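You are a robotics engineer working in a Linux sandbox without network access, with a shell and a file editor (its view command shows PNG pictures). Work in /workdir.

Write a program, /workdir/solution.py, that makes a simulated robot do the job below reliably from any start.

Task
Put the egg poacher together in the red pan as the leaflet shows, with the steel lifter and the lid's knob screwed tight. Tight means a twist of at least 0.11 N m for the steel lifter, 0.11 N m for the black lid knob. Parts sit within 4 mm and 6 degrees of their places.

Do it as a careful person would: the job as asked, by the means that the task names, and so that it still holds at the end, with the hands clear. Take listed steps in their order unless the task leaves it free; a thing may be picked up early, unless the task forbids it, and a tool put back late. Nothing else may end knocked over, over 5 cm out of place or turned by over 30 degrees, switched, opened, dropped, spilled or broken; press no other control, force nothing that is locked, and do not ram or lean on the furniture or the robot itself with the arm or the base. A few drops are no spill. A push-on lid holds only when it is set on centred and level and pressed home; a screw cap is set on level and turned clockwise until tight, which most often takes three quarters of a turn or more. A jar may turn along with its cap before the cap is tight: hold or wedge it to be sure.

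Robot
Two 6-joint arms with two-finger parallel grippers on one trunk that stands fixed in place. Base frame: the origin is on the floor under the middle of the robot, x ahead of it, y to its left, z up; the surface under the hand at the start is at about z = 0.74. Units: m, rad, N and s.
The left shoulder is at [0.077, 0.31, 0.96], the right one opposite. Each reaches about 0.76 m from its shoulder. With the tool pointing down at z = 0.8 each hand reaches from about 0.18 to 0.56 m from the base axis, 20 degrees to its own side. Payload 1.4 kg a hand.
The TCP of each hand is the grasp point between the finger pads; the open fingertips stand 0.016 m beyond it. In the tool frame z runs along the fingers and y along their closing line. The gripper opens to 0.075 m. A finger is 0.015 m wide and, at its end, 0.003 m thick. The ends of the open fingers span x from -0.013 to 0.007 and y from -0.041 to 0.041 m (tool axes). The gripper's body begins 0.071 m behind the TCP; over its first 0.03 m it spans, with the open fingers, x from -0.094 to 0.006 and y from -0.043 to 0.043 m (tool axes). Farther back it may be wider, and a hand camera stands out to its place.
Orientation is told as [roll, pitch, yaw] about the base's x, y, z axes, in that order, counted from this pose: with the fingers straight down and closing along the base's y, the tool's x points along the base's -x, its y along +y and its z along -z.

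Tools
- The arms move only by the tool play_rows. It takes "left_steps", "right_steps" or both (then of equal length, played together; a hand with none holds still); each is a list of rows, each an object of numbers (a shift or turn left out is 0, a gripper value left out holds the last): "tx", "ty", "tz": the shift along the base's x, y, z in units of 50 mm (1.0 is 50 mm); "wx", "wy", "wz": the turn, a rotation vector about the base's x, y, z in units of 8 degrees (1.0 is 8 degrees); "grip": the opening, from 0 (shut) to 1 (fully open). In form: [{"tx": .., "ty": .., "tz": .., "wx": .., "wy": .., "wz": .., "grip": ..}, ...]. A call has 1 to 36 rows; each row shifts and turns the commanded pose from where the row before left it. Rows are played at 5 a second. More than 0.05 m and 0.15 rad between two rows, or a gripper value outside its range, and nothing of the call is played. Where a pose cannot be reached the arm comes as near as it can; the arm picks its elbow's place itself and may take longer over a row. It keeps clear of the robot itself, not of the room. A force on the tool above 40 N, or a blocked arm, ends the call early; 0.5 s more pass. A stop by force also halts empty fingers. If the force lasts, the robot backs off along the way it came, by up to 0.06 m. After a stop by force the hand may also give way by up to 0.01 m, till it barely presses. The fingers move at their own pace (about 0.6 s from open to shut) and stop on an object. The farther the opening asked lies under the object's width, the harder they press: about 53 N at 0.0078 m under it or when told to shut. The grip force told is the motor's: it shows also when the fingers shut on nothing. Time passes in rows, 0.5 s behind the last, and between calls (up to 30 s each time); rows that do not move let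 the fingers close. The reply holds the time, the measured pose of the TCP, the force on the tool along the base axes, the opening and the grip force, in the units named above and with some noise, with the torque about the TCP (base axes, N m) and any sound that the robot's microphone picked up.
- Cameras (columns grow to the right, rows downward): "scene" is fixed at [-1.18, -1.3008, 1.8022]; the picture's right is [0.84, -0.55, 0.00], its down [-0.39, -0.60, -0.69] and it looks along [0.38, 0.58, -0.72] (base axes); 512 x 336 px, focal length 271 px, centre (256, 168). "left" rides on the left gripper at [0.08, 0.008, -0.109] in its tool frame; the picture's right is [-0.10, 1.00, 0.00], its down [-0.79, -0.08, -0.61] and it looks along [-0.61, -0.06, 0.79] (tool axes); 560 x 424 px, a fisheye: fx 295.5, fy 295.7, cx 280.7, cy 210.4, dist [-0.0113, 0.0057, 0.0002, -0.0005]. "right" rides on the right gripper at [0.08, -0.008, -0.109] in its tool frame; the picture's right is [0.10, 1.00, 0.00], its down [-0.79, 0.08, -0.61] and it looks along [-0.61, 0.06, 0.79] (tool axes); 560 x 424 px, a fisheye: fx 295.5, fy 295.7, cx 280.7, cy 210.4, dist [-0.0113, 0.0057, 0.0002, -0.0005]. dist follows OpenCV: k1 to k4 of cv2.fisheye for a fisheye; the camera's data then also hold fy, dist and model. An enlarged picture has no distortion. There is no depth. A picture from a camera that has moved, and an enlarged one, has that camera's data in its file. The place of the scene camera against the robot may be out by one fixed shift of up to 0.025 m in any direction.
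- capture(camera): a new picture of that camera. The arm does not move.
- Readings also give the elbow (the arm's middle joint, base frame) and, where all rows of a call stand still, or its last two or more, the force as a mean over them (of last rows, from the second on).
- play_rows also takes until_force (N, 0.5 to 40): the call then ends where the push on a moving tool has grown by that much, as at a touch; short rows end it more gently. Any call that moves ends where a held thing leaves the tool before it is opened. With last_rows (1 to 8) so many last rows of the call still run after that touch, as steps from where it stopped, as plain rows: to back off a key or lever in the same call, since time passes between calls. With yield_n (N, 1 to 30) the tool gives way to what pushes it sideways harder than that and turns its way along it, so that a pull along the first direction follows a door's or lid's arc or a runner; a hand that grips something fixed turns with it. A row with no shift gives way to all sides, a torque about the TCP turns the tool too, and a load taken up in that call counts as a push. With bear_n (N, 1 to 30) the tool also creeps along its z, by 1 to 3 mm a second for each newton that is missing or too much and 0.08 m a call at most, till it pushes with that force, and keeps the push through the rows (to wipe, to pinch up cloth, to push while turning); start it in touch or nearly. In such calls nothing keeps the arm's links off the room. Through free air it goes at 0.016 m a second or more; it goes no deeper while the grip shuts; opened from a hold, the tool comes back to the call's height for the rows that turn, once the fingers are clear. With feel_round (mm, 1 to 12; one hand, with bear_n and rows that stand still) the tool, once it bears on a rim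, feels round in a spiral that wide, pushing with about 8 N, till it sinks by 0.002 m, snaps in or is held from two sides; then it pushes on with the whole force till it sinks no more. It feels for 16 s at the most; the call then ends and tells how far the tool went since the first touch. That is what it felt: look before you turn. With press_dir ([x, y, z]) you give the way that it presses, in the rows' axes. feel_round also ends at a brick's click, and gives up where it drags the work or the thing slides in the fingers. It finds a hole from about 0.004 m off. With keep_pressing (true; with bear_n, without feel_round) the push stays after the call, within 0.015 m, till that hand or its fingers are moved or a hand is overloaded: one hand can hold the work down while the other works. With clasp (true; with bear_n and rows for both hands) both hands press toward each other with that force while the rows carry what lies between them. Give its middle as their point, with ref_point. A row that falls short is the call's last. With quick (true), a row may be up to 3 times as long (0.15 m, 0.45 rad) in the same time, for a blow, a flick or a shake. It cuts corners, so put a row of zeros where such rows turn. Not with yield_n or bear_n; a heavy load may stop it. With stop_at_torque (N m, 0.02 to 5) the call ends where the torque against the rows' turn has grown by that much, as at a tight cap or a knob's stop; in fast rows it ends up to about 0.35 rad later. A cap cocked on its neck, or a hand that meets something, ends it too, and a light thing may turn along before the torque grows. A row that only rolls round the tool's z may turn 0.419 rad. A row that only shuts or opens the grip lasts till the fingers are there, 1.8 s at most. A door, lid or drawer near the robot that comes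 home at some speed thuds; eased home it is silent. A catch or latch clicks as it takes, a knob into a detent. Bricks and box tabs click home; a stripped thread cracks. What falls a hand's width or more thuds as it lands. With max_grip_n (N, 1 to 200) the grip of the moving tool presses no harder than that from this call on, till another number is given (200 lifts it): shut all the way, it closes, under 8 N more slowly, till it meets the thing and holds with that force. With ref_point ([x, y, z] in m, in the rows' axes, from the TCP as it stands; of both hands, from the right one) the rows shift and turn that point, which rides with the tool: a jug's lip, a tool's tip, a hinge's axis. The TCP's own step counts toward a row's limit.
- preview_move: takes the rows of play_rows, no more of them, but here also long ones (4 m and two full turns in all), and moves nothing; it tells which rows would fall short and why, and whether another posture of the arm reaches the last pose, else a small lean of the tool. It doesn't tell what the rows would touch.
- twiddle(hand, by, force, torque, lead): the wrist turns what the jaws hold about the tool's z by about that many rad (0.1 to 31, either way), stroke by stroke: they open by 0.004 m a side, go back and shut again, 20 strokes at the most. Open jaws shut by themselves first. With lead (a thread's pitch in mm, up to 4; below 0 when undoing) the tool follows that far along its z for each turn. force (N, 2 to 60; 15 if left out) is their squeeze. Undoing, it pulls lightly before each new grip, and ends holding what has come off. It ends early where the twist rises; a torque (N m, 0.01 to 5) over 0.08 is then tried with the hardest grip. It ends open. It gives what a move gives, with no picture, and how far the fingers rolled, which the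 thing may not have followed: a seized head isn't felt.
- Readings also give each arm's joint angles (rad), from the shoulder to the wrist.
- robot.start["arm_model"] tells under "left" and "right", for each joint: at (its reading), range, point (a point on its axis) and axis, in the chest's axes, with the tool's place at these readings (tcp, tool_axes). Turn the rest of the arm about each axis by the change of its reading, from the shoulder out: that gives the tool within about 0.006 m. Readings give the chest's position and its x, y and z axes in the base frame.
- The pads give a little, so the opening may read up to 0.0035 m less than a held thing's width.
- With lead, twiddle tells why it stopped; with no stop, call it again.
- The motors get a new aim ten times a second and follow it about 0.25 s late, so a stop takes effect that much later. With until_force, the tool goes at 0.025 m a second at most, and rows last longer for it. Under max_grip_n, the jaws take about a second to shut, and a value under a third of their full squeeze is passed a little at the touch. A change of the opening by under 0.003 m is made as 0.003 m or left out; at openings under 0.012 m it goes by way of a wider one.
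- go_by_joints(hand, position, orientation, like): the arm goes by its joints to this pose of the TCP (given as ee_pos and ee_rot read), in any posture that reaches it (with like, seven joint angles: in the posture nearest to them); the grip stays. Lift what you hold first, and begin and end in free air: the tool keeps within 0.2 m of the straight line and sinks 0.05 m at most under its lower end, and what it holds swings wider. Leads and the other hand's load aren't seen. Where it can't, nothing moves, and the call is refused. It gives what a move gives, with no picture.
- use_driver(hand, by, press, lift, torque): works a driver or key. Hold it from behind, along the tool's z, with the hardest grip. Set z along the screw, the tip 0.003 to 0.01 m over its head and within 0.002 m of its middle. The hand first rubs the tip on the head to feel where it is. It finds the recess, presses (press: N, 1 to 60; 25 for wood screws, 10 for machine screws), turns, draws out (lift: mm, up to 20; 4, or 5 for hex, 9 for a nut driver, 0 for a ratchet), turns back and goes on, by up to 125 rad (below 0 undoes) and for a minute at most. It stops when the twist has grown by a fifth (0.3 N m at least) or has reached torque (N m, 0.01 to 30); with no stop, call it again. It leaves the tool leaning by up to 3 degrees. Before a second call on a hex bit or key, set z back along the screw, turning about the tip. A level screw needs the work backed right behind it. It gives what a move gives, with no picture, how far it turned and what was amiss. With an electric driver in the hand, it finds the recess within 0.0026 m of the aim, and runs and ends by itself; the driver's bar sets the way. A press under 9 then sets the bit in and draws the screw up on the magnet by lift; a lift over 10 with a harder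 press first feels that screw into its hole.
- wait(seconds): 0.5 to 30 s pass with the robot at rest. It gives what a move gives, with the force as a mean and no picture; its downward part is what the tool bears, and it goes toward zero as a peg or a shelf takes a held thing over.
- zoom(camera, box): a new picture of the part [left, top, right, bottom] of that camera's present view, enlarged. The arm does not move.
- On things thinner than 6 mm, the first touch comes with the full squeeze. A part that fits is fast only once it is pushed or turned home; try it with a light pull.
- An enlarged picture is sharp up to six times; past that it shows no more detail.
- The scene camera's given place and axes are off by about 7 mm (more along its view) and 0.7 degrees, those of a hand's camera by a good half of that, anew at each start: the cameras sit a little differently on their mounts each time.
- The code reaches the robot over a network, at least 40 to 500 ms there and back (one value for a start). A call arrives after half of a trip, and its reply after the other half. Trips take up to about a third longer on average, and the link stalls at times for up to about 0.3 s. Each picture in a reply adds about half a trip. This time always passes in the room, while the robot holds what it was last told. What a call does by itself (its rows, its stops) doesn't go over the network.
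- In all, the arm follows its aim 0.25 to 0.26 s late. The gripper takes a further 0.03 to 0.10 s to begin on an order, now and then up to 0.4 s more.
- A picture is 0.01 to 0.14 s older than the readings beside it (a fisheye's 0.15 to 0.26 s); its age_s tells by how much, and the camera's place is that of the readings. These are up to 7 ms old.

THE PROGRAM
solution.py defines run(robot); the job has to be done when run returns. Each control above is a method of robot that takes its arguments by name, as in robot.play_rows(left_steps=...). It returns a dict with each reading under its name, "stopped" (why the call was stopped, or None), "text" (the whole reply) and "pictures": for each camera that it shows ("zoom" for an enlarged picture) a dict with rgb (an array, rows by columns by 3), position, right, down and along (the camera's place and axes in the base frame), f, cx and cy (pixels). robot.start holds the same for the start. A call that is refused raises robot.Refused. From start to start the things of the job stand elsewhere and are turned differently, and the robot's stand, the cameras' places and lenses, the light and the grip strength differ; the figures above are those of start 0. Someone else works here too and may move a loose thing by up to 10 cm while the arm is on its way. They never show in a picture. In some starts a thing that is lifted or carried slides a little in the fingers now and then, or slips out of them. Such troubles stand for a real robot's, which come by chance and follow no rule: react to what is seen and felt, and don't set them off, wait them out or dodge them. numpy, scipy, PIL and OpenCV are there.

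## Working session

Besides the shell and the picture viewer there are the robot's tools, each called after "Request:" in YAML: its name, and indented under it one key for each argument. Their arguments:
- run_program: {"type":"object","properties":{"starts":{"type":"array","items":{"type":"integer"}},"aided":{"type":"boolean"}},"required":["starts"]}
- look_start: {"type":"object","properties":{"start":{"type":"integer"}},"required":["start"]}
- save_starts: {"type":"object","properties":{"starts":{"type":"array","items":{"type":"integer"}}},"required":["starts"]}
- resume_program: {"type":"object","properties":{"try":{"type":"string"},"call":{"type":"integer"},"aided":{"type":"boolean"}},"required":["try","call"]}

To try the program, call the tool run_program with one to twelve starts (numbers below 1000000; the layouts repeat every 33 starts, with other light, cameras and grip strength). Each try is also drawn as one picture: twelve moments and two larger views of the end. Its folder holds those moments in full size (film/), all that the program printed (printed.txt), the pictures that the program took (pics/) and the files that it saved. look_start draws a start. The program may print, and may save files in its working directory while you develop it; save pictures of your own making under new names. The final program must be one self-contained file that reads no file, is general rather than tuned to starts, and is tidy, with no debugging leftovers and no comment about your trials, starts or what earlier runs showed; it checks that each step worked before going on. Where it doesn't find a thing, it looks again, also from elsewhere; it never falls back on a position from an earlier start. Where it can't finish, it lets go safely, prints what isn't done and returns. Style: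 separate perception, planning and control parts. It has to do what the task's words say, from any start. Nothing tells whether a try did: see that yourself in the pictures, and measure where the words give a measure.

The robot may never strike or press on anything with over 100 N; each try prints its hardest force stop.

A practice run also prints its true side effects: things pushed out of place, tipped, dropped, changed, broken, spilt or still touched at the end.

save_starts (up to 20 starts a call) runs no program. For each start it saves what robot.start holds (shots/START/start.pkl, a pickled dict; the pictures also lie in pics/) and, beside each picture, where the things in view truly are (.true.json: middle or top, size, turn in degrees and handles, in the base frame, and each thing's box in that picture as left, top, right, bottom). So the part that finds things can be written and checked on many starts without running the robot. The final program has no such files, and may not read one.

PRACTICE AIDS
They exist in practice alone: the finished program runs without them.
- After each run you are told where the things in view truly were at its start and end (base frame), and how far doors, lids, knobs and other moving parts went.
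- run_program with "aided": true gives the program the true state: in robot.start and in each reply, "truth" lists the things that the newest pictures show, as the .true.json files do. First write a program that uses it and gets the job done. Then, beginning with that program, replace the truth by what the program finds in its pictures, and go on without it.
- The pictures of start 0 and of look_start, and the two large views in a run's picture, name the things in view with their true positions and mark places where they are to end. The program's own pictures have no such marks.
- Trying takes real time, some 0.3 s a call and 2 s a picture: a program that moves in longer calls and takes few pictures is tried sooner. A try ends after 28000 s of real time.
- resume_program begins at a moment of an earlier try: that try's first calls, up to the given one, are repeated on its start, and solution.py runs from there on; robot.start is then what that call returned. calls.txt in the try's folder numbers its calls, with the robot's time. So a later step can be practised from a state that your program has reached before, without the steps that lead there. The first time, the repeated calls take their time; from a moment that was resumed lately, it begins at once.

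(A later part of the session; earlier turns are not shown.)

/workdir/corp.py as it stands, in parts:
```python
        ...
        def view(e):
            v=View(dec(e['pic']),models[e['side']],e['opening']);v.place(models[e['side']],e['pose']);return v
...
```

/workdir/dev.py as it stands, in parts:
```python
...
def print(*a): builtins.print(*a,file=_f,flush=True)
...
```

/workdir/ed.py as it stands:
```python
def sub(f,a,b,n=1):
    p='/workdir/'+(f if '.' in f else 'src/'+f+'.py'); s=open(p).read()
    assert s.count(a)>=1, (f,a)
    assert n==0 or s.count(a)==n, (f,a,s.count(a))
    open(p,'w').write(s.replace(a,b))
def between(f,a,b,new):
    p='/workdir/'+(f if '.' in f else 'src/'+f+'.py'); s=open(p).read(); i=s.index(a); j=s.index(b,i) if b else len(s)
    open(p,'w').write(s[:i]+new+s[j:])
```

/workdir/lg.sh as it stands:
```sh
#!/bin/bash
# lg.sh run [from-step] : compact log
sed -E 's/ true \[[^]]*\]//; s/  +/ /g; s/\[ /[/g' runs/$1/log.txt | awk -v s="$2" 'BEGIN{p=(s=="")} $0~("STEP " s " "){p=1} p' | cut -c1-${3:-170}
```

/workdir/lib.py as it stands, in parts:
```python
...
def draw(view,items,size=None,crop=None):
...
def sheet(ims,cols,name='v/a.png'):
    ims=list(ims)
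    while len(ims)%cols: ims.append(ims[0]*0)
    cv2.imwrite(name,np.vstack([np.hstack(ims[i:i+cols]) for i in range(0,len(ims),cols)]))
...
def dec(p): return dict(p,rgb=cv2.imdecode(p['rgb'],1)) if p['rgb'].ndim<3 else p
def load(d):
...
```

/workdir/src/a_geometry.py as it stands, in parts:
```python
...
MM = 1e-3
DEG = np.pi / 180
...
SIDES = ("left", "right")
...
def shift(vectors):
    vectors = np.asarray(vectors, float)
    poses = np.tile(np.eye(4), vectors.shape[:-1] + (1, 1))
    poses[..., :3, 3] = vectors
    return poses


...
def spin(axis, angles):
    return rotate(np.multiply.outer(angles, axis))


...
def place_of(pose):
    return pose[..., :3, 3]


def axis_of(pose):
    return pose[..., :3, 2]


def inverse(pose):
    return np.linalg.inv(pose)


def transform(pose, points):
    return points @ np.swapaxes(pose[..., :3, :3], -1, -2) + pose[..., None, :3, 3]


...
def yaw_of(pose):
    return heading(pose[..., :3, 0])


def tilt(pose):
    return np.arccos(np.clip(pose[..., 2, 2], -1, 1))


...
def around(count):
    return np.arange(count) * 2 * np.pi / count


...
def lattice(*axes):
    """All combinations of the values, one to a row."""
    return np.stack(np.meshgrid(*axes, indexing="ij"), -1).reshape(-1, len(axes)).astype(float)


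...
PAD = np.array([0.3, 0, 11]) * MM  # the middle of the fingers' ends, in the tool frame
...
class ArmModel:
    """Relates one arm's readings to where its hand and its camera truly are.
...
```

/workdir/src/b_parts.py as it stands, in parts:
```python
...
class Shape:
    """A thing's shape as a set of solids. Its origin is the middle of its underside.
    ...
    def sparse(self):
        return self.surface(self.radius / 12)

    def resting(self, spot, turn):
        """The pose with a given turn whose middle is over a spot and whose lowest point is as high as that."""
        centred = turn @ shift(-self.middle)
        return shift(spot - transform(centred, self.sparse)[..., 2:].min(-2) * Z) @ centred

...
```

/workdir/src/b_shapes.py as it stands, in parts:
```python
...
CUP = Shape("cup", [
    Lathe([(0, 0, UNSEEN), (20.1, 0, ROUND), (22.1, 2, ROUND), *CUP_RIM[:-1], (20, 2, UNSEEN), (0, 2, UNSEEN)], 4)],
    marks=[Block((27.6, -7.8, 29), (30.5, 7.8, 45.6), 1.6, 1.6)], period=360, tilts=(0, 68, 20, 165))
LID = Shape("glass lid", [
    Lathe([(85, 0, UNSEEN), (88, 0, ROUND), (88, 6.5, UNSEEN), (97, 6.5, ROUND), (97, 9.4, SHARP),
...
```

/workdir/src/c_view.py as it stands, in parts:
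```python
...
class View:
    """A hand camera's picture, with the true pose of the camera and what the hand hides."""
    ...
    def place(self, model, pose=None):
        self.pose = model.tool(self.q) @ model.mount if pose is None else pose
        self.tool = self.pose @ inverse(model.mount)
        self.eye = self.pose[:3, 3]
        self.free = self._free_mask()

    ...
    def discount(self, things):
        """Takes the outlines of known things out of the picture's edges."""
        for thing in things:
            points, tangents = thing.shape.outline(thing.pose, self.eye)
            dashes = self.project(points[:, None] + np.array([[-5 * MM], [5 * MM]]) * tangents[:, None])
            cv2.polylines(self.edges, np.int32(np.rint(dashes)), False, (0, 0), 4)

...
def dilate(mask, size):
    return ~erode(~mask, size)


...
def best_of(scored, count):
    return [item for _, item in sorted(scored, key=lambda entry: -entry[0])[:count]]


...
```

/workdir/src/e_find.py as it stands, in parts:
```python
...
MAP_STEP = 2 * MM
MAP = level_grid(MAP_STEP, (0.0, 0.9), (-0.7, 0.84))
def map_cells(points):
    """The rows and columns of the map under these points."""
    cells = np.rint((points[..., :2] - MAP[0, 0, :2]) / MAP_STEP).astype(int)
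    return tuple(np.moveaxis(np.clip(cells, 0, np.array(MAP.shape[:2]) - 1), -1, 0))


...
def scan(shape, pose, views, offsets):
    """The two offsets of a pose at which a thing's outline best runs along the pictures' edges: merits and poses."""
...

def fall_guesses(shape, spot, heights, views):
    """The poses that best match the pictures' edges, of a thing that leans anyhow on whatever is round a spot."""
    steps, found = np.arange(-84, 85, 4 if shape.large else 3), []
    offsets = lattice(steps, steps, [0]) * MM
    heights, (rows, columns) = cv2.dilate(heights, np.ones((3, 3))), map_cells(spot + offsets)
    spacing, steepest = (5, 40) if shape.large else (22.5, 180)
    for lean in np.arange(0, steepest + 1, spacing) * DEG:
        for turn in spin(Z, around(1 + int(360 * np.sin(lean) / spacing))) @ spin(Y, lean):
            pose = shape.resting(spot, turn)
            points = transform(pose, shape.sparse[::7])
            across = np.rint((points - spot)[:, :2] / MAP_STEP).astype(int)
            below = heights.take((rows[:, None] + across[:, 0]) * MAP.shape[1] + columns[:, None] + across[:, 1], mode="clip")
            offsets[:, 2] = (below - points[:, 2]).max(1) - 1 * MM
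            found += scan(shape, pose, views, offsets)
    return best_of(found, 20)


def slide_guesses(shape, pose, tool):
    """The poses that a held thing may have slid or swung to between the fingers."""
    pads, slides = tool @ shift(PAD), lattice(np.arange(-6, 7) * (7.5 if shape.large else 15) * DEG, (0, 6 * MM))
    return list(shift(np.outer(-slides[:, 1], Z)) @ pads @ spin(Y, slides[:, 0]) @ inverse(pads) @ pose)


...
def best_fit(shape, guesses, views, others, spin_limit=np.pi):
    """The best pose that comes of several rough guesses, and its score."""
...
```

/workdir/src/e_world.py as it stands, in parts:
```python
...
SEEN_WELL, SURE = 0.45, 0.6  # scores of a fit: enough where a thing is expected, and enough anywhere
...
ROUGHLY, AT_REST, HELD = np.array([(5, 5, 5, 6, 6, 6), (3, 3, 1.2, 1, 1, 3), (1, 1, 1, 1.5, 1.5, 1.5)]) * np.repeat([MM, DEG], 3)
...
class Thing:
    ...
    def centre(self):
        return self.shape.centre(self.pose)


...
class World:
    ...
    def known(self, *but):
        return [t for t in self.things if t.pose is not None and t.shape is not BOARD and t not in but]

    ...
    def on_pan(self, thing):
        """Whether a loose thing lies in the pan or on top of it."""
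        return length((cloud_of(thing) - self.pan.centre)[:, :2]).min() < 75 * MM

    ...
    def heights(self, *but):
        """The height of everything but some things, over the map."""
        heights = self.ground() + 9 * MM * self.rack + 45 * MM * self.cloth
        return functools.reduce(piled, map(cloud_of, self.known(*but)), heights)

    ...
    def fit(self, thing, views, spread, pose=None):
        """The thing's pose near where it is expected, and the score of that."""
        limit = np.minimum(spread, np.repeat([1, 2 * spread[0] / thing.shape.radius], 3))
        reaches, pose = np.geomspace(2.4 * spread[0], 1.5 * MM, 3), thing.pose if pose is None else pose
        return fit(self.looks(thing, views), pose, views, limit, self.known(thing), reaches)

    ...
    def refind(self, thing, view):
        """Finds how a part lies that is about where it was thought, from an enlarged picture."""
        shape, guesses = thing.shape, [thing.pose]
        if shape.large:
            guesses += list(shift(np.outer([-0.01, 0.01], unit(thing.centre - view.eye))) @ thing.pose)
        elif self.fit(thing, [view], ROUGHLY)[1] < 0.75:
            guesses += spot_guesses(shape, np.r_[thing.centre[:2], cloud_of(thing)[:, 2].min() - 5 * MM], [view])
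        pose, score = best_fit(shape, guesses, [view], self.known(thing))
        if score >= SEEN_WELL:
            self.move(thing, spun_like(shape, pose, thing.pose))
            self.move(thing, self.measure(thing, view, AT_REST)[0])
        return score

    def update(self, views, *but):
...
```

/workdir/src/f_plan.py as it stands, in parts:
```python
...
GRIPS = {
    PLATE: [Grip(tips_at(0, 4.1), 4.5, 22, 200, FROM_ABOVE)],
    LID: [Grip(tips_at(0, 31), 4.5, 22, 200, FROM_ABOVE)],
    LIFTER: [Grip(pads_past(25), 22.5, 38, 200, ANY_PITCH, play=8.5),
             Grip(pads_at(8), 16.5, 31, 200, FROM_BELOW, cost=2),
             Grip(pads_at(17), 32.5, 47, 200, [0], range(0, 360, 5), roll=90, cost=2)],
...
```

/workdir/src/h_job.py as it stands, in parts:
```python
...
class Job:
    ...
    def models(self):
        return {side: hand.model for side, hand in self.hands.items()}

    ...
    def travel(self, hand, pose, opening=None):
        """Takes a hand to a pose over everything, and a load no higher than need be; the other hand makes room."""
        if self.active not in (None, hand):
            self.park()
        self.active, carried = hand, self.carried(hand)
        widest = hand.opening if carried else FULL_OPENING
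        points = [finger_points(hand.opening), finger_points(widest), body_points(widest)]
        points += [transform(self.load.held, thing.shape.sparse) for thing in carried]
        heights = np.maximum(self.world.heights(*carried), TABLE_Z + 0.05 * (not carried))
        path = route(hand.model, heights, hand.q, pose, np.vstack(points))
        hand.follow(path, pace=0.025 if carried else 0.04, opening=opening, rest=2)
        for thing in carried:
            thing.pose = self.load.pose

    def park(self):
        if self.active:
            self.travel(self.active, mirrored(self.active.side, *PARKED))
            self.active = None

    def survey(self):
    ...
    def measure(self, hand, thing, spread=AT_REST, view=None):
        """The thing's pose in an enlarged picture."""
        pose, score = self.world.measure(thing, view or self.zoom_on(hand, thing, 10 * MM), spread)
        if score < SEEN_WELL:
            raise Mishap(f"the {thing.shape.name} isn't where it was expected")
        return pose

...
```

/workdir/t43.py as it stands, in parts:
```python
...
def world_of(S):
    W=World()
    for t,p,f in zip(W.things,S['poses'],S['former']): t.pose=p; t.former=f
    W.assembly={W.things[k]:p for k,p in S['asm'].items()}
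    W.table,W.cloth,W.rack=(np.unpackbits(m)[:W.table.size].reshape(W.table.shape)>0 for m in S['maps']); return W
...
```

```bash
cd /workdir && cat t53.py t43.py t46.py lib.py sh.py pack.py; ls runs | tail -20; ls e
```

```text
from lib import *
R=[]
for d in sorted(glob.glob('runs/03[2356]_*')):
    L=pickle.load(open(d+'/log.pkl','rb')); cal=[e for e in L if e['tag']=='cal']
    if not cal: continue
    cal=cal[-1]; models={s:ArmModel(s,*cal['models'][s]) for s in SIDES}; rest={s:[] for s in SIDES}; held=[]
    for n,e in enumerate(L):
        if e['tag']!='fit cup' or not e.get('truth') or 'poaching cup' not in e['truth']: continue
        pose=e['items'][0][1]; c=CUP.centre(pose); t=min(e['truth']['poaching cup'],key=lambda x:length(c-x['centre']))
        if length(c-t['centre'])>0.025 or t['tilt']>4: continue
        err=wrap(yaw_of(pose)-t['yaw']*DEG)/DEG
        if abs(err)>15: continue
        if e['spread'][0]>2*MM: rest[e['side']].append(err); continue
        if abs(e['opening']-0.015)>0.003: continue
        H=inverse(e['pose']@inverse(models[e['side']].mount))@pose
        y=transform(H,np.array([[29,0,38]])*MM)[0,1]; turn=-y/(29*MM*H[1,1])
        held.append((e['side'],err,err+turn/DEG))
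    for s in SIDES:
        h=np.array([x[1:] for x in held if x[0]==s]).reshape(-1,2)
        if len(h) and len(rest[s])>2:
            h=h-np.median(rest[s]); R+=list(h); print(d[-11:],s,len(h),'rest sd %.1f'%np.std(rest[s]),'fit',h[:,0].mean().round(1),h[:,0].std().round(1),'tab',h[:,1].mean().round(1),h[:,1].std().round(1))
R=np.array(R); 
for w in (0,0.3,0.5,0.7,1):
    x=R[:,0]*(1-w)+R[:,1]*w; print(w,len(x),'rms %.2f'%np.sqrt((x**2).mean()),'p95 %.1f max %.1f'%(np.percentile(abs(x),95),abs(x).max()))
from lib import *
def groups(d):
    L=pickle.load(open(d+'/log.pkl','rb')); G={}
    for i,e in enumerate(L):
        if e['tag'] in('survey','resurvey'): G.setdefault(e['group'],[]).append(e)
    out=[]
    for g,es in G.items():
        n=g+len(es); models={s:ArmModel(s,*L[n]['models'][s]) for s in SIDES}; V=[]
        for e in es:
            v=View(dec(e['pic']),models[e['side']],e['opening']);v.place(models[e['side']],e['pose']);V.append(v)
        for s in SIDES:
            if any(v.side==s for v in V): balance([v for v in V if v.side==s])
        yield V,L[n+1],L
def world_of(S):
    W=World()
    for t,p,f in zip(W.things,S['poses'],S['former']): t.pose=p; t.former=f
    W.assembly={W.things[k]:p for k,p in S['asm'].items()}
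    W.table,W.cloth,W.rack=(np.unpackbits(m)[:W.table.size].reshape(W.table.shape)>0 for m in S['maps']); return W
if __name__=='__main__':
  ims=[]
  for k,(V,M,L) in enumerate(groups('runs/032_start16')):
    if k not in (2,3): continue
    W=world_of(M['state'] if k else [e for e in L if e['tag']=='state'][0]['state']); W.lifter.pose=None
    rgb=np.dstack([pooled(V,0.757,lambda im,_:im[...,c]) for c in (2,1,0)])
    r=blur(pooled(V,0.759,busyness,W.known()),4); free=W.free_for(LIFTER)
    a=np.uint8(np.clip(rgb*1.4,0,255)); b=cv2.applyColorMap(np.uint8(np.clip(r/(r*free).max()*255,0,255)),cv2.COLORMAP_VIRIDIS); b[~free]//=3
    for m,col in ((W.table,(0,255,0)),(W.cloth,(0,0,255))): a[m&~erode(m,3)]=col
    for n,(i,j) in enumerate(peaks(r*free,10,0.04)): cv2.putText(b,str(n),(int(j),int(i)),0,.5,(0,0,255))
    ims+=[a,b]
  sheet(ims,2)
from t43 import *
def setup(d,step=2):
    L=pickle.load(open('runs/'+d+'/log.pkl','rb'))
    S=[e for e in L if e['tag']=='state' and e['state']['step']==step][0]['state']
    W=world_of(S); models={s:ArmModel(s,*S['models'][s]) for s in SIDES}
    return W,models
def against(W,thing,rng,lean):
    """roll until contact"""
    H=W.heights(thing); G=W.ground(); R=Relief(H); sh=thing.shape
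    while True:
        p=np.array([rng.uniform(.2,.66),rng.uniform(-.45,.7),0]); i,j=map_cells(p); p[2]=G[i,j]
        if not W.table[i,j]: continue
        a=rng.uniform(0,2*np.pi); pose=sh.resting(p,spin(Z,a)@spin(Y,lean*DEG))
        if R.clearance(pose[None],sh.cloud[::3],0)[0]<-1.5*MM: continue
        d=circle(np.array(a+np.pi/2)); path=shift(np.outer(np.arange(0,120)*MM,d))@pose
        c=R.clearance(path,sh.cloud[::3],0); hit=np.flatnonzero(c<-2.5*MM)
        if not len(hit): continue
        q=path[hit[0]-1]; ctr=sh.centre(q); i,j=map_cells(ctr)
        if abs(G[i,j]-p[2])>1*MM: continue
        nxt=transform(path[min(hit[0]+2,119)],sh.cloud[::3]); k=(nxt[:,2]-H[map_cells(nxt)]).argmin(); pt=nxt[k]
        who=min(W.known(thing),key=lambda t:length(cloud_of(t)[::5,:2]-pt[:2]).min()); dd=length(cloud_of(who)[::5,:2]-pt[:2]).min()
        return q,(who.shape.name if dd<5*MM else 'cloth' if W.cloth[map_cells(pt)] else 'rack' if W.rack[map_cells(pt)] else 'board')
if __name__=='__main__':
    import collections
    for d in sys.argv[1:]:
        W,models=setup(d); rng=np.random.default_rng(1); th=W.lifter
        P=Planner(W,th,seats(W,th),models,rng); C=collections.defaultdict(lambda:[0,0]); bad=[]
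        t=time.time()
        for n in range(150):
            th.pose,who=against(W,th,rng,81)
            c=P.grasp()[0]; C[who][0]+=1
            if not np.isfinite(c): C[who][1]+=1; bad.append((who,th.centre[:2].round(2).tolist(),round(heading(axis_of(th.pose))/DEG)))
        print(d,dict(C),round(time.time()-t)); print([b for b in bad if b[0] not in('pan','cloth')])
import glob,pickle,time,sys
exec(compile(''.join(open(f).read() for f in sorted(glob.glob('/workdir/src/*.py'))),'src','exec'))
np.set_printoptions(precision=2,suppress=True,linewidth=170)
_R=np.eye(4);_R[:3,:3]=Rotation.from_matrix(np.array([[0,1,0],[-0.7907,0,-0.6122],[-0.6122,0,0.7907]]).T).as_matrix()
MOUNT={h:shift((0.0801,s*0.0078,-0.1093))@spin(Z,s*np.radians(5.6))@_R for h,s in (('left',1),('right',-1))}
U6=np.repeat([MM,DEG],3)
def draw(view,items,size=None,crop=None):
    im=np.uint8(np.clip(255*(view.rgb/255)**0.75,0,255))[...,::-1].copy()
    k=2 if crop is None else 4
    im=cv2.resize(im,None,fx=k,fy=k,interpolation=cv2.INTER_CUBIC)
    for shape,pose in items:
        p,t=shape.outline(pose,view.eye); ok=view.sees(p)
        for (u,v),o in zip(view.project(p),ok): cv2.circle(im,(int(((u+.5)*k-.5)*8),int(((v+.5)*k-.5)*8)),20,(255,0,255) if o else (255,128,0),-1,cv2.LINE_AA,3)
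    if crop is not None:
        u,v=view.project(np.array(crop[0]))*k; r=crop[1]/length(np.array(crop[0])-view.eye)*view.f*k
        im=cv2.warpAffine(im,np.array([[1,0,r-u],[0,1,r-v]]),(int(2*r),int(2*r)))
    im=im[::-1,::-1]
    if size:
        s=size/max(im.shape[:2]); im=cv2.resize(im,None,fx=s,fy=s,interpolation=cv2.INTER_AREA)
        im=cv2.copyMakeBorder(im,0,size-im.shape[0],0,size-im.shape[1],0)
    return np.ascontiguousarray(im)
def sheet(ims,cols,name='v/a.png'):
    ims=list(ims)
    while len(ims)%cols: ims.append(ims[0]*0)
    cv2.imwrite(name,np.vstack([np.hstack(ims[i:i+cols]) for i in range(0,len(ims),cols)]))
def label(im,t): cv2.putText(im,t,(3,16),0,.55,(0,255,255),1,cv2.LINE_AA); return im
SH={s.name:s for s in (PAN,PLATE,LIFTER,CUP,LID,KNOB,BOARD)}
def dec(p): return dict(p,rgb=cv2.imdecode(p['rgb'],1)) if p['rgb'].ndim<3 else p
def load(d):
    L=pickle.load(open(d+'/log.pkl','rb'))
    cal=[e for e in L if e['tag']=='cal'][0]
    models={s:ArmModel(s,*cal['models'][s]) for s in SIDES}
    V=[]
    for e in L:
        if e['tag']=='survey':
            v=View(dec(e['pic']),models[e['side']],e['opening']);v.place(models[e['side']],e['pose']);V.append(v)
    for s in SIDES:
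        if any(v.side==s for v in V): balance([v for v in V if v.side==s])
    return V,models,L
def true_things(n):
    import json
    o={}
    for cam in ('scene','left','right'):
        for f in glob.glob('/workdir/shots/%d/**/*%s.true.json'%(n%33,cam),recursive=True):
            t=json.load(open(f)); t=t['things'] if isinstance(t,dict) else t
            for x in t: o[(x['name'],tuple(np.round(x.get('centre',[0,0,0]),2)))]=x
    return list(o.values())
def world(d):
    W=World(); P,W.table,W.cloth=pickle.load(open(d+'/world.pkl','rb'))
    for x,p in zip(W.things,P): x.pose=p
    return W
def gauge(W,t):
    a=[];b=[]
    for x,n in [(W.pan,'red poacher pan'),(W.plate,'cup plate'),(W.lid,'glass lid')]+[(c,'poaching cup') for c in W.cups]:
        c=x.shape.centre(x.pose); y=min(t[n],key=lambda y:length(c-y['centre'])); a.append(y['centre'][:2]); b.append(c[:2])
    M=cv2.estimateAffinePartial2D(np.array(a)*1000,np.array(b)*1000,method=cv2.LMEDS)[0]
    return lambda p:np.r_[M[:,:2]@p[:2]+M[:,2]/1000,p[2]]
def world_at(L,step=0):
    S=[e['state'] for e in L if e['tag']=='state' and e['state']['step']==step][0]; W=World()
    for t,p in zip(W.things,S['poses']): t.pose=p
    W.assembly={W.things[k]:p for k,p in S['asm'].items()}
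    W.table,W.cloth,W.rack=(np.unpackbits(m)[:W.table.size].reshape(W.table.shape)>0 for m in S['maps'])
    return W
from lib import *
import re
d=sorted(glob.glob('runs/*'))[-1] if sys.argv[1]=='-' else glob.glob('runs/%s*'%sys.argv[1])[0]
L=pickle.load(open(d+'/log.pkl','rb'))
cal=[e for e in L if e['tag']=='cal'][0]
models={s:ArmModel(s,*cal['models'][s]) for s in SIDES}
SH={s.name:s for s in (PAN,PLATE,LIFTER,CUP,LID,KNOB,BOARD)}
def view(i):
    e=L[i];v=View(dec(e['pic']),models[e['side']],e['opening']);v.place(models[e['side']],e['pose']);return v
if __name__=='__main__':
    a=sys.argv[2]
    if re.fullmatch(r'[\d,:]+',a): idx=[i for t in a.split(',') for i in (range(*map(int,t.split(':'))) if ':' in t else [int(t)]) if i<len(L) and 'pic' in L[i]]
    else: idx=[i for i,e in enumerate(L) if 'pic' in e and re.fullmatch(a,e['tag'])]
    n=len(idx);cols=int(sys.argv[3]) if len(sys.argv)>3 else (3 if n<=6 else 4 if n<=12 else 6); size=min(560,1600//cols)
    sheet([label(draw(view(i),[(SH[k],p) for k,p in L[i].get('items',[])],size),'%d %s'%(i,L[i]['tag'])) for i in idx],cols); print(idx)
import pickle,zlib,base64,sys,glob
d=glob.glob('runs/'+sys.argv[1])[0]
L=pickle.load(open(d+'/log.pkl','rb')); S=[e['state'] for e in L if e['tag']=='state' and e['state']['step']==int(sys.argv[2])][0]
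print('STATE=unpack(%r)'%base64.b64encode(zlib.compress(pickle.dumps(S))).decode()); print(d,'call',S['call'],file=sys.stderr)
033_start27
034_start27
035_start23
035_start24
035_start29
035_start31
035_start32
035_start40
035_start42
035_start43
035_start44
035_start45
036_start22
036_start26
036_start27
036_start29
036_start46
036_start47
036_start48
036_start49
e1.py
e10.py
e11.py
e12.py
e13.py
e14.py
e2.py
e3.py
e4.py
e5.py
e6.py
e7.py
e8.py
e9.py
full.py
```

```bash
cd /workdir && cat > /tmp/e1.py <<'EOF'
from ed import *
sub('h_job','''        thing.pose = self.load.pose
        thing.pose = self.measure(hand, thing, HELD)
        self.load.held = inverse(hand.pose) @ thing.pose
''','''        thing.pose = self.load.pose
        held = inverse(hand.pose) @ self.measure(hand, thing, HELD)
        if self.load.grip is GRIPS[CUP][0]:  # the tab lies midway between the fingers, which tells the cup's turn best
            held = held @ spin(Z, -place_of(held @ shift(TAB))[1] / (TAB[0] * held[1, 1]))
        self.load.held = held
        thing.pose = self.load.pose
''')
sub('b_shapes','''LID = Shape("glass lid", [''','''TAB = np.array([29, 0, 38]) * MM
LID = Shape("glass lid", [''')
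sub('e_find','''    pads, slides = tool @ shift(PAD), lattice(np.arange(-6, 7) * (7.5 if shape.large else 15) * DEG, (0, 6 * MM))
''','''    slides = lattice(np.arange(-6, 7) * (7.5 if shape.large else 15) * DEG, np.arange(2 if shape.large else 4) * 6 * MM)
    pads = tool @ shift(PAD)
''')
between('e_find','def fall_guesses','def slide_guesses','''def leanings(spacing, steepest):
    """Turns that lean an axis in all directions, about evenly spaced; the arguments are in degrees."""
    leans = np.arange(0, steepest + 1, spacing) * DEG
    return np.concatenate([spin(Z, around(1 + int(360 * np.sin(lean) / spacing))) @ spin(Y, lean) for lean in leans])


def lean_guesses(shape, centre, views):
    """The poses that best match the pictures' edges, of a thing that leans anyhow with its middle near a point."""
    steps = np.arange(-12, 13, 2)
    offsets, poses = lattice(steps, steps, (-8, 0, 8)) * MM, shift(centre) @ leanings(15, 180) @ shift(-shape.middle)
    return best_of([entry for pose in poses for entry in scan(shape, pose, views, offsets)], 20)


def fall_guesses(shape, spot, heights, views):
    """The poses that best match the pictures' edges, of a thing that leans anyhow on whatever is round a spot."""
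    steps, found = np.arange(-84, 85, 4 if shape.large else 3), []
    offsets = lattice(steps, steps, [0]) * MM
    heights, (rows, columns) = cv2.dilate(heights, np.ones((3, 3))), map_cells(spot + offsets)
    for pose in shape.resting(spot, leanings(5, 40) if shape.large else leanings(22.5, 180)):
        points = transform(pose, shape.sparse[::7])
        across = np.rint((points - spot)[:, :2] / MAP_STEP).astype(int)
        cells = (rows[:, None] + across[:, 0]) * MAP.shape[1] + columns[:, None] + across[:, 1]
        offsets[:, 2] = (heights.take(cells, mode="clip") - points[:, 2]).max(1) - 1 * MM
        found += scan(shape, pose, views, offsets)
    return best_of(found, 20)


''')
sub('e_world','''        pose, score = best_fit(shape, guesses, [view], self.known(thing))
        if score >= SEEN_WELL:
''','''        pose, score = best_fit(shape, guesses, [view], self.known(thing))
        if score < SURE and not shape.large and (shape is CUP or self.on_pan(thing)):
            guesses = [pose] * (score > 0) + lean_guesses(shape, thing.centre, [view])
            pose, score = best_fit(shape, guesses, [view], self.known(thing))
        if score >= SEEN_WELL:
''')
EOF
PYTHONPATH=. python3 /tmp/e1.py; ./lg.sh 036_start26 | grep -n -E "refind|Mishap|search" | head -40
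```

```text
2: search pan s1.03 [0.488, 0.185, 0.774] y-0 t0 0 cpu 20
3: search leaflet s0.99 [0.702, 0.156, 0.871] y1 t0 0 cpu 22
4: search board s0.97 [0.44, -0.11, 0.744] y-0 t0 0 cpu 26
5: search board s0.86 [0.445, 0.481, 0.744] y-0 t0 0 cpu 28
6: search cup plate s1.02 [0.494, 0.529, 0.765] y-0 t0 0 cpu 35
7: search glass lid s0.97 [0.486, -0.156, 0.772] y-0 t0 0 cpu 39
8: search cup s1.01 [0.398, 0.028, 0.773] y89 t1 0 cpu 45
9: search cup s0.98 [0.317, -0.163, 0.773] y-117 t1 0 cpu 50
10: search cup s0.99 [0.371, 0.318, 0.767] y-100 t25 0 cpu 57
11: search cup s0.93 [0.274, 0.369, 0.767] y77 t17 0 cpu 62
12: search lid knob s1.02 [0.471, 0.001, 0.767] y-0 t1 0 cpu 70
13: search steel lifter s0.53 [0.249, 0.451, 0.748] y112 t94 7 cpu 92
16: #23 refind steel lifter s0.65 [0.255, 0.461, 0.751] y7 t80 y167 t81 err [5.1 -0.8 -1. ]
20: #27 refind cup plate s0.89 [0.494, 0.529, 0.766] y-1 t1 y-90 t0 err [6.8 -4.4 -0.8]
39: #40 refind steel lifter s0.62 [0.254, 0.462, 0.751] y8 t81 y167 t81 err [3.8 -0.4 -1.1]
50: #47 refind steel lifter s0.65 [0.508, 0.365, 0.767] y-11 t2 y167 t0 err [5.7 -4.9 -0.2]
110: #77 refind cup s0.81 [0.397, 0.027, 0.772] y89 t1 y89 t0 err [1.2 -5.5 -0.7]
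130: #90 refind cup s0.81 [0.372, 0.319, 0.768] y-99 t25 y-99 t25 err [5.6 -1.8 -1. ]
137:Mishap: stopped in row 11 (left hand): the held thing left the tool; the commanded pose is now the measured one.
139: search cup s0.66 [0.45, 0.152, 0.792] y24 t89 2 cpu 169
146: #116 refind cup s0.42 [0.45, 0.152, 0.792] y24 t89 y-91 t50 err [3.6 -5.3 -0.7]
148: #117 refind cup s0.38 [0.452, 0.154, 0.844] y35 t2 y-91 t50 err [6.5 -3.5 51.1]
149:Mishap: the cup isn't to be seen.
151: search cup s0.70 [0.448, 0.152, 0.801] y-159 t95 2 cpu 197
159: #142 refind cup s0.49 [0.45, 0.153, 0.8] y-129 t158 y-91 t50 err [4.3 -3.9 6.6]
161:Mishap: there is no way to take the cup.
169: search cup s0.77 [0.449, 0.152, 0.794] y-95 t46 0 cpu 226
173: #168 refind cup s0.81 [0.448, 0.151, 0.792] y-91 t50 y-91 t50 err [1.6 -6.1 -1.2]
184: #175 refind cup s0.83 [0.498, 0.377, 0.772] y-126 t0 y-126 t0 err [5.9 -3.5 -0.7]
204: #188 refind cup s0.83 [0.313, -0.165, 0.773] y-118 t1 y-117 t0 err [-3.3 -5.6 0.4]
223: #201 refind cup s0.81 [0.275, 0.371, 0.768] y77 t18 y78 t18 err [5.8 -0.9 0.4]
227:Mishap: stopped in row 9 (left hand): the held thing left the tool; the commanded pose is now the measured one.
229: search cup s0.93 [0.268, 0.396, 0.762] y66 t2 0 cpu 263
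235: #228 refind cup s0.83 [0.267, 0.398, 0.763] y67 t1 y68 t0 err [4. -1.5 0.1]
262: #248 refind glass lid s0.74 [0.483, -0.157, 0.773] y0 t0 y-90 t0 err [-1.7 -5.9 -0.3]
281: #261 refind lid knob s0.80 [0.47, -0.0, 0.766] y-0 t0 y-3 t0 err [0.7 -6. -0.6]
```

```bash
cd /workdir && export OMP_NUM_THREADS=1 OPENBLAS_NUM_THREADS=1 && cat > /tmp/e2.py <<'EOF'
from ed import *
sub('e_world','''            guesses = [pose] * (score > 0) + lean_guesses(shape, thing.centre, [view])
            pose, score = best_fit(shape, guesses, [view], self.known(thing))
''','''            pose, score = best_fit(shape, guesses + lean_guesses(shape, thing.centre, [view]), [view], self.known(thing))
''')
EOF
PYTHONPATH=. python3 /tmp/e2.py; cat > t54.py <<'EOF'
from t43 import *
def replay(d,idx):
    L=pickle.load(open('runs/'+d+'/log.pkl','rb'))
    cal=[e for e in L if e['tag']=='cal'][-1]; models={s:ArmModel(s,*cal['models'][s]) for s in SIDES}
    for i in idx:
        e=L[i]; S=[x for x in L[:i] if x['tag'] in('state','mapped') and 'state' in x][-1]['state']; W=world_of(S)
        for t,p in zip(W.things,e['world']): t.pose=p
        v=View(dec(e['pic']),models[e['side']],e['opening']);v.place(models[e['side']],e['pose'])
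        yield W,W.things[e['thing']],v,e
if __name__=='__main__':
  for W,th,v,e in replay(sys.argv[1],map(int,sys.argv[2:])):
    t=time.time(); s=W.refind(th,v); print(round(s,2),th.centre.round(3),yaw_of(th.pose)/DEG,tilt(th.pose)/DEG,'%.1fs'%(time.time()-t))
EOF
python3 t54.py 036_start26 116 117 142
```

```text
0.47 [0.46 0.15 0.78] -158.7085914999014 90.38474332864179 5.9s
0.38 [0.45 0.15 0.84] 34.581739930417356 1.8030129318680934 6.0s
0.57 [0.45 0.15 0.79] -85.89639239029479 106.89481131861453 6.7s
```

```bash
cd /workdir && export OMP_NUM_THREADS=1 OPENBLAS_NUM_THREADS=1 && cat > t55.py <<'EOF'
from t54 import *
L=pickle.load(open('runs/036_start26/log.pkl','rb')); true=L[168]['items'][0][1]
ims=[]
for W,th,v,e in replay('036_start26',[116,142]):
    p,s=fit(CUP,true,[v],ROUGHLY,W.known(th),(4*MM,2*MM)); print('true',s,axis_of(true))
    ims.append(draw(v,[(CUP,p)],600))
    G=lean_guesses(CUP,th.centre,[v]); spread=np.repeat([5*MM,12*DEG],3)
    for g in G:
        q,s=fit(CUP,g,[v],spread,W.known(th),(8*MM,4*MM))
        print(round(np.degrees(np.arccos(axis_of(g)@axis_of(true)))),((CUP.centre(g)-CUP.centre(true))/MM).round(0),'->',round(np.degrees(np.arccos(axis_of(q)@axis_of(true)))),round(s,2))
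    W.refind(th,v); ims.append(draw(v,[(CUP,th.pose)],600))
sheet(ims,2)
EOF
python3 t55.py
```

```text
true 0.79292935 [0.66 0.38 0.64]
116 [-4.  1. -7.] -> 120 0.46
133 [4. 3. 1.] -> 134 0.37
103 [-8.  3. -7.] -> 112 0.5
43 [ 6. -1. -7.] -> 47 0.46
55 [ 4.  1. -7.] -> 53 0.4
116 [-8.  5.  1.] -> 117 0.37
85 [ 4.  1. -7.] -> 87 0.35
100 [ 6.  1. -7.] -> 101 0.21
59 [4. 3. 1.] -> 64 0.38
103 [-6. -1. -7.] -> 97 0.39
97 [ 4.  3. -7.] -> 98 0.32
71 [ 4.  1. -7.] -> 67 0.36
57 [2. 3. 1.] -> 54 0.41
100 [-8.  1. -7.] -> 103 0.32
43 [-0.  3.  1.] -> 41 0.43
103 [4. 1. 1.] -> 106 0.34
89 [ 4. -1. -7.] -> 92 0.29
71 [-6.  1. -7.] -> 87 0.45
137 [-4.  1. -7.] -> 134 0.36
137 [ 6.  3. -7.] -> 127 0.29
true 0.845468 [0.66 0.38 0.64]
75 [ 1.  0. -0.] -> 77 0.47
139 [3. 2. 8.] -> 133 0.42
137 [ 3.  0. -0.] -> 144 0.45
111 [ 1.  0. -0.] -> 115 0.45
71 [-1.  4. 16.] -> 73 0.49
124 [ 3.  2. -0.] -> 123 0.38
59 [ 3.  0. -0.] -> 61 0.43
62 [-5.  0. -0.] -> 62 0.5
57 [ 1.  0. -0.] -> 57 0.49
119 [-1.  4.  8.] -> 117 0.45
150 [-7.  2.  8.] -> 147 0.42
69 [ 1.  0. -0.] -> 68 0.5
124 [-3.  0. -0.] -> 122 0.42
126 [ 1.  4. 16.] -> 124 0.41
103 [1. 4. 8.] -> 109 0.47
103 [-1.  0.  8.] -> 107 0.45
137 [-7. -2. -0.] -> 132 0.4
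145 [3. 2. 8.] -> 147 0.45
115 [ 3.  2. -0.] -> 116 0.44
49 [ 1.  0. -0.] -> 50 0.48
```

View /workdir/v/a.png

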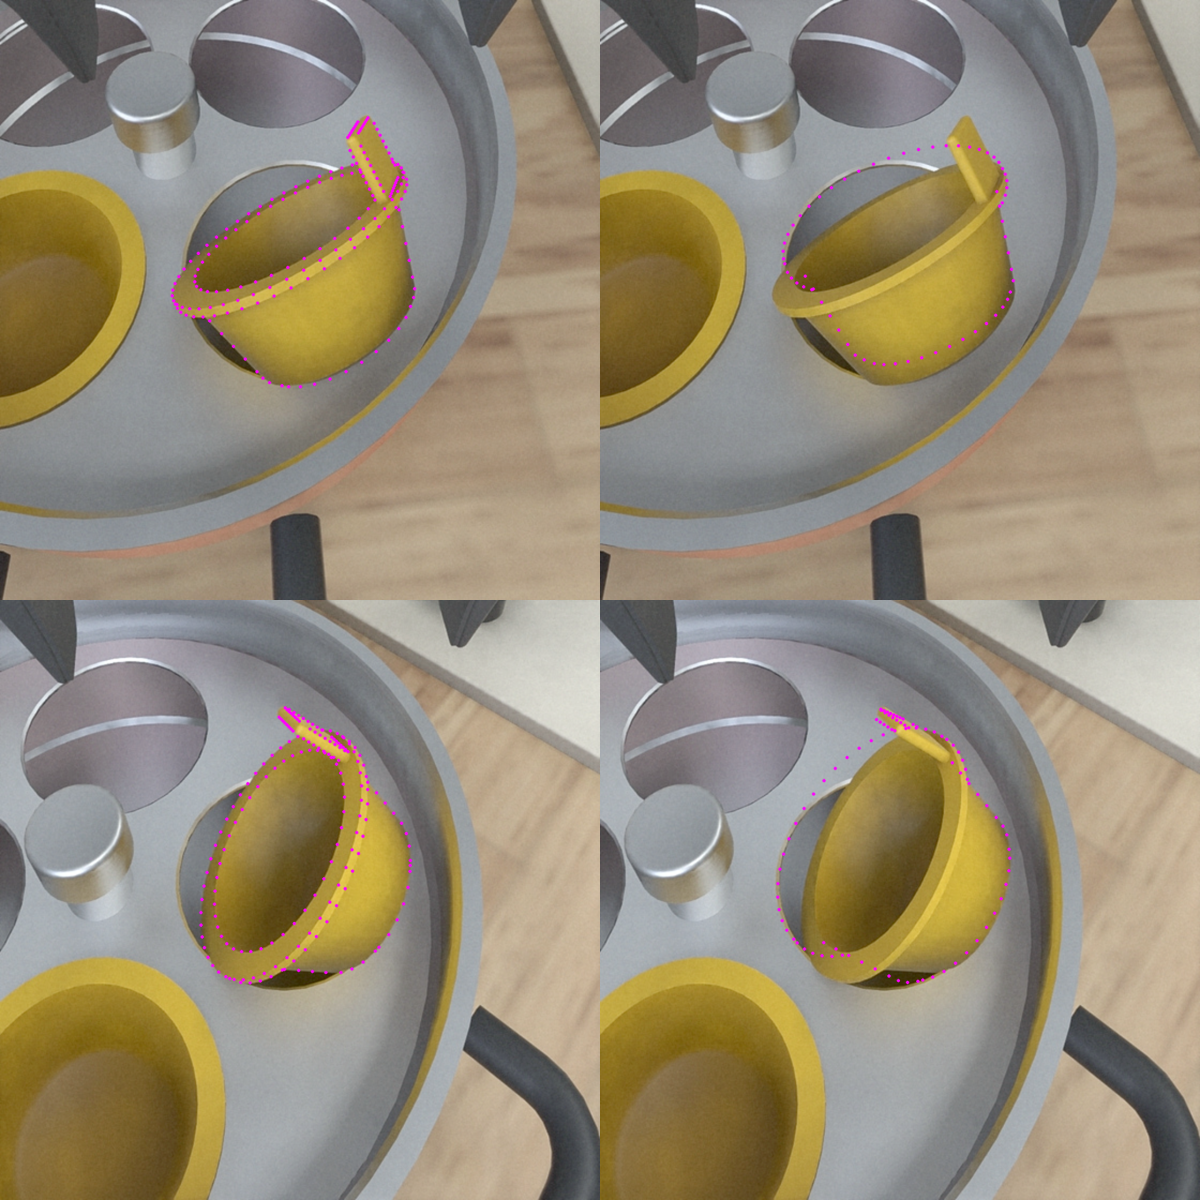

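```bash
cd /workdir && export OMP_NUM_THREADS=1 OPENBLAS_NUM_THREADS=1 && cat > /tmp/e2.py <<'EOF'
from ed import *
sub('c_view','''False, (0, 0), 4)''','''False, (0, 0), round(self.f / 75))''')
sub('e_world','''            pose, score = best_fit(shape, guesses + lean_guesses''','''            view.discount(self.known(thing))
            pose, score = best_fit(shape, guesses + lean_guesses''')
EOF
PYTHONPATH=. python3 /tmp/e2.py; sed -i 's/    G=lean_guesses/    v.discount(W.known(th)); print(v.f,v.rgb.shape); G=lean_guesses/; s/W.refind(th,v); ims.append(draw(v,\[(CUP,th.pose)\],600))/print(W.refind(th,v)); ims.append(cv2.resize(np.uint8(np.dstack([length(v.edges)]*3)*255),(600,600))[::-1,::-1])/' t55.py; python3 t55.py
```

```text
true 0.79292935 [0.66 0.38 0.64]
683.8 (560, 560, 3)
71 [ 6.  3. -7.] -> 63 0.36
40 [ 8.  5. -7.] -> 49 0.41
138 [ 8.  5. -7.] -> 142 0.24
70 [ 8.  3. -7.] -> 66 0.27
124 [ 8.  5. -7.] -> 138 0.25
55 [ 8.  5. -7.] -> 52 0.38
59 [12.  5. -7.] -> 64 0.34
40 [ 2. -3. -7.] -> 27 0.48
42 [ 6.  1. -7.] -> 48 0.42
62 [ 8.  1. -7.] -> 64 0.42
42 [12.  5. -7.] -> 48 0.4
59 [6. 3. 1.] -> 63 0.31
43 [-0. -5. -7.] -> 32 0.51
100 [ 6.  3. -7.] -> 92 0.27
8 [ 4.  3. -7.] -> 0 0.71
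133 [ 6.  5. -7.] -> 130 0.4
43 [-6. -5.  1.] -> 42 0.31
10 [ 8.  3. -7.] -> 2 0.64
175 [12.  7.  1.] -> 180 0.42
111 [8. 1. 1.] -> 108 0.25
0.79397535
true 0.845468 [0.66 0.38 0.64]
687.2 (560, 560, 3)
57 [ 1.  0. -0.] -> 57 0.49
124 [-7. -6. -0.] -> 128 0.36
89 [ 1.  0. -0.] -> 86 0.45
148 [-5. -4. -0.] -> 138 0.44
57 [-3.  4. -0.] -> 59 0.48
62 [-9.  2.  8.] -> 66 0.43
124 [-7. -6. -0.] -> 130 0.36
138 [-3. -6. -0.] -> 135 0.33
137 [ 1.  6. 16.] -> 132 0.4
137 [ 5. -2. -0.] -> 143 0.44
130 [-5. -6. -0.] -> 132 0.36
145 [-7.  0. -0.] -> 140 0.38
124 [1. 4. 8.] -> 123 0.44
117 [-7. -8. -0.] -> 121 0.26
150 [-5.  0.  8.] -> 144 0.43
119 [-3. -6. -0.] -> 122 0.36
55 [-3.  2. 16.] -> 59 0.41
111 [ 1.  0. -0.] -> 115 0.45
111 [15.  4. 16.] -> 104 0.36
139 [3. 4. 8.] -> 132 0.41
0.5455309
```

View /workdir/v/a.png

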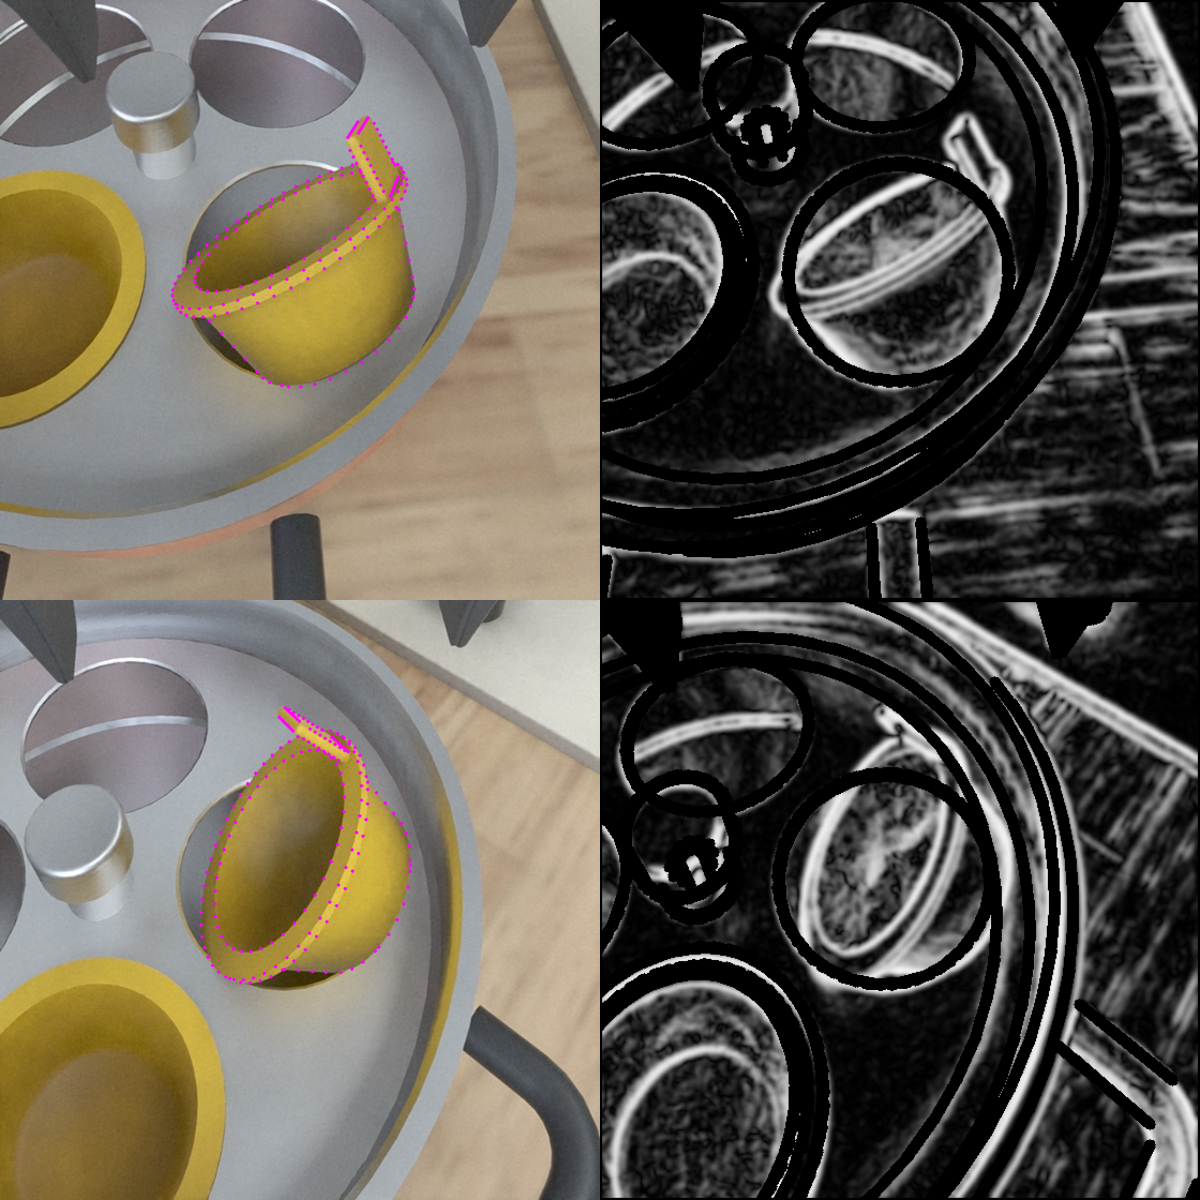

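```bash
cd /workdir && export OMP_NUM_THREADS=1 OPENBLAS_NUM_THREADS=1 && cat > t55.py <<'EOF'
from t54 import *
L=pickle.load(open('runs/036_start26/log.pkl','rb')); true=L[168]['items'][0][1]
ims=[]; spread=np.repeat([5*MM,12*DEG],3)
for W,th,v,e in replay('036_start26',[116,142]):
  print((th.centre-CUP.centre(true))/MM)
  for sp in (15,20,25):
   for off in ((0,0,0),(4,-3,5),(-5,3,-6)):
    t=time.time(); R=[]
    for g in shift(th.centre+np.array(off)*MM)@spin(Z,off[0])@leanings(sp,180)@shift(-CUP.middle):
        q,s=fit(CUP,g,[v],spread,W.known(th),(8*MM,4*MM))
        R.append((round(s,2),round(np.degrees(np.arccos(axis_of(q)@axis_of(true))))))
    print(sp,off,len(R),[(float(a),b) for a,b in sorted(R)[::-1][:5]],round(time.time()-t))
EOF
python3 t55.py
```

```text
[1.93 0.8  0.53]
15 (0, 0, 0) 189 [(0.699999988079071, 0), (0.6899999976158142, 0), (0.6499999761581421, 0), (0.6200000047683716, 0), (0.550000011920929, 2)] 9
15 (4, -3, 5) 189 [(0.6299999952316284, 0), (0.5299999713897705, 2), (0.4399999976158142, 26), (0.4099999964237213, 53), (0.38999998569488525, 56)] 8
15 (-5, 3, -6) 189 [(0.699999988079071, 0), (0.6800000071525574, 1), (0.6399999856948853, 1), (0.47999998927116394, 120), (0.47999998927116394, 33)] 7
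20 (0, 0, 0) 108 [(0.6399999856948853, 0), (0.6200000047683716, 0), (0.6100000143051147, 0), (0.5400000214576721, 30), (0.41999998688697815, 149)] 5
20 (4, -3, 5) 108 [(0.5899999737739563, 0), (0.5899999737739563, 0), (0.4300000071525574, 27), (0.41999998688697815, 55), (0.3700000047683716, 83)] 5
20 (-5, 3, -6) 108 [(0.6600000262260437, 0), (0.6499999761581421, 1), (0.5299999713897705, 30), (0.5, 32), (0.49000000953674316, 164)] 4
25 (0, 0, 0) 71 [(0.6499999761581421, 0), (0.49000000953674316, 30), (0.41999998688697815, 45), (0.4000000059604645, 148), (0.38999998569488525, 101)] 3
25 (4, -3, 5) 71 [(0.5699999928474426, 0), (0.4399999976158142, 27), (0.4099999964237213, 54), (0.38999998569488525, 83), (0.3799999952316284, 108)] 3
25 (-5, 3, -6) 71 [(0.6700000166893005, 1), (0.5899999737739563, 1), (0.5199999809265137, 30), (0.4300000071525574, 97), (0.41999998688697815, 123)] 3
[2.72 2.24 7.83]
15 (0, 0, 0) 189 [(0.5, 2), (0.5, 2), (0.49000000953674316, 115), (0.47999998927116394, 86), (0.4699999988079071, 149)] 10
15 (4, -3, 5) 189 [(0.49000000953674316, 149), (0.46000000834465027, 149), (0.44999998807907104, 151), (0.44999998807907104, 3), (0.4300000071525574, 151)] 10
15 (-5, 3, -6) 189 [(0.6800000071525574, 0), (0.6399999856948853, 0), (0.6000000238418579, 0), (0.5400000214576721, 58), (0.5199999809265137, 2)] 8
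20 (0, 0, 0) 108 [(0.47999998927116394, 149), (0.47999998927116394, 110), (0.4699999988079071, 108), (0.4699999988079071, 85), (0.4699999988079071, 72)] 5
20 (4, -3, 5) 108 [(0.4699999988079071, 148), (0.4699999988079071, 142), (0.4099999964237213, 133), (0.4000000059604645, 152), (0.4000000059604645, 71)] 6
20 (-5, 3, -6) 108 [(0.6399999856948853, 0), (0.5199999809265137, 60), (0.49000000953674316, 3), (0.47999998927116394, 144), (0.47999998927116394, 135)] 5
25 (0, 0, 0) 71 [(0.6200000047683716, 0), (0.47999998927116394, 148), (0.4699999988079071, 84), (0.46000000834465027, 83), (0.44999998807907104, 110)] 4
25 (4, -3, 5) 71 [(0.49000000953674316, 67), (0.4300000071525574, 151), (0.4300000071525574, 120), (0.4099999964237213, 133), (0.4099999964237213, 132)] 4
25 (-5, 3, -6) 71 [(0.6200000047683716, 0), (0.550000011920929, 142), (0.49000000953674316, 67), (0.47999998927116394, 52), (0.4699999988079071, 107)] 4
```

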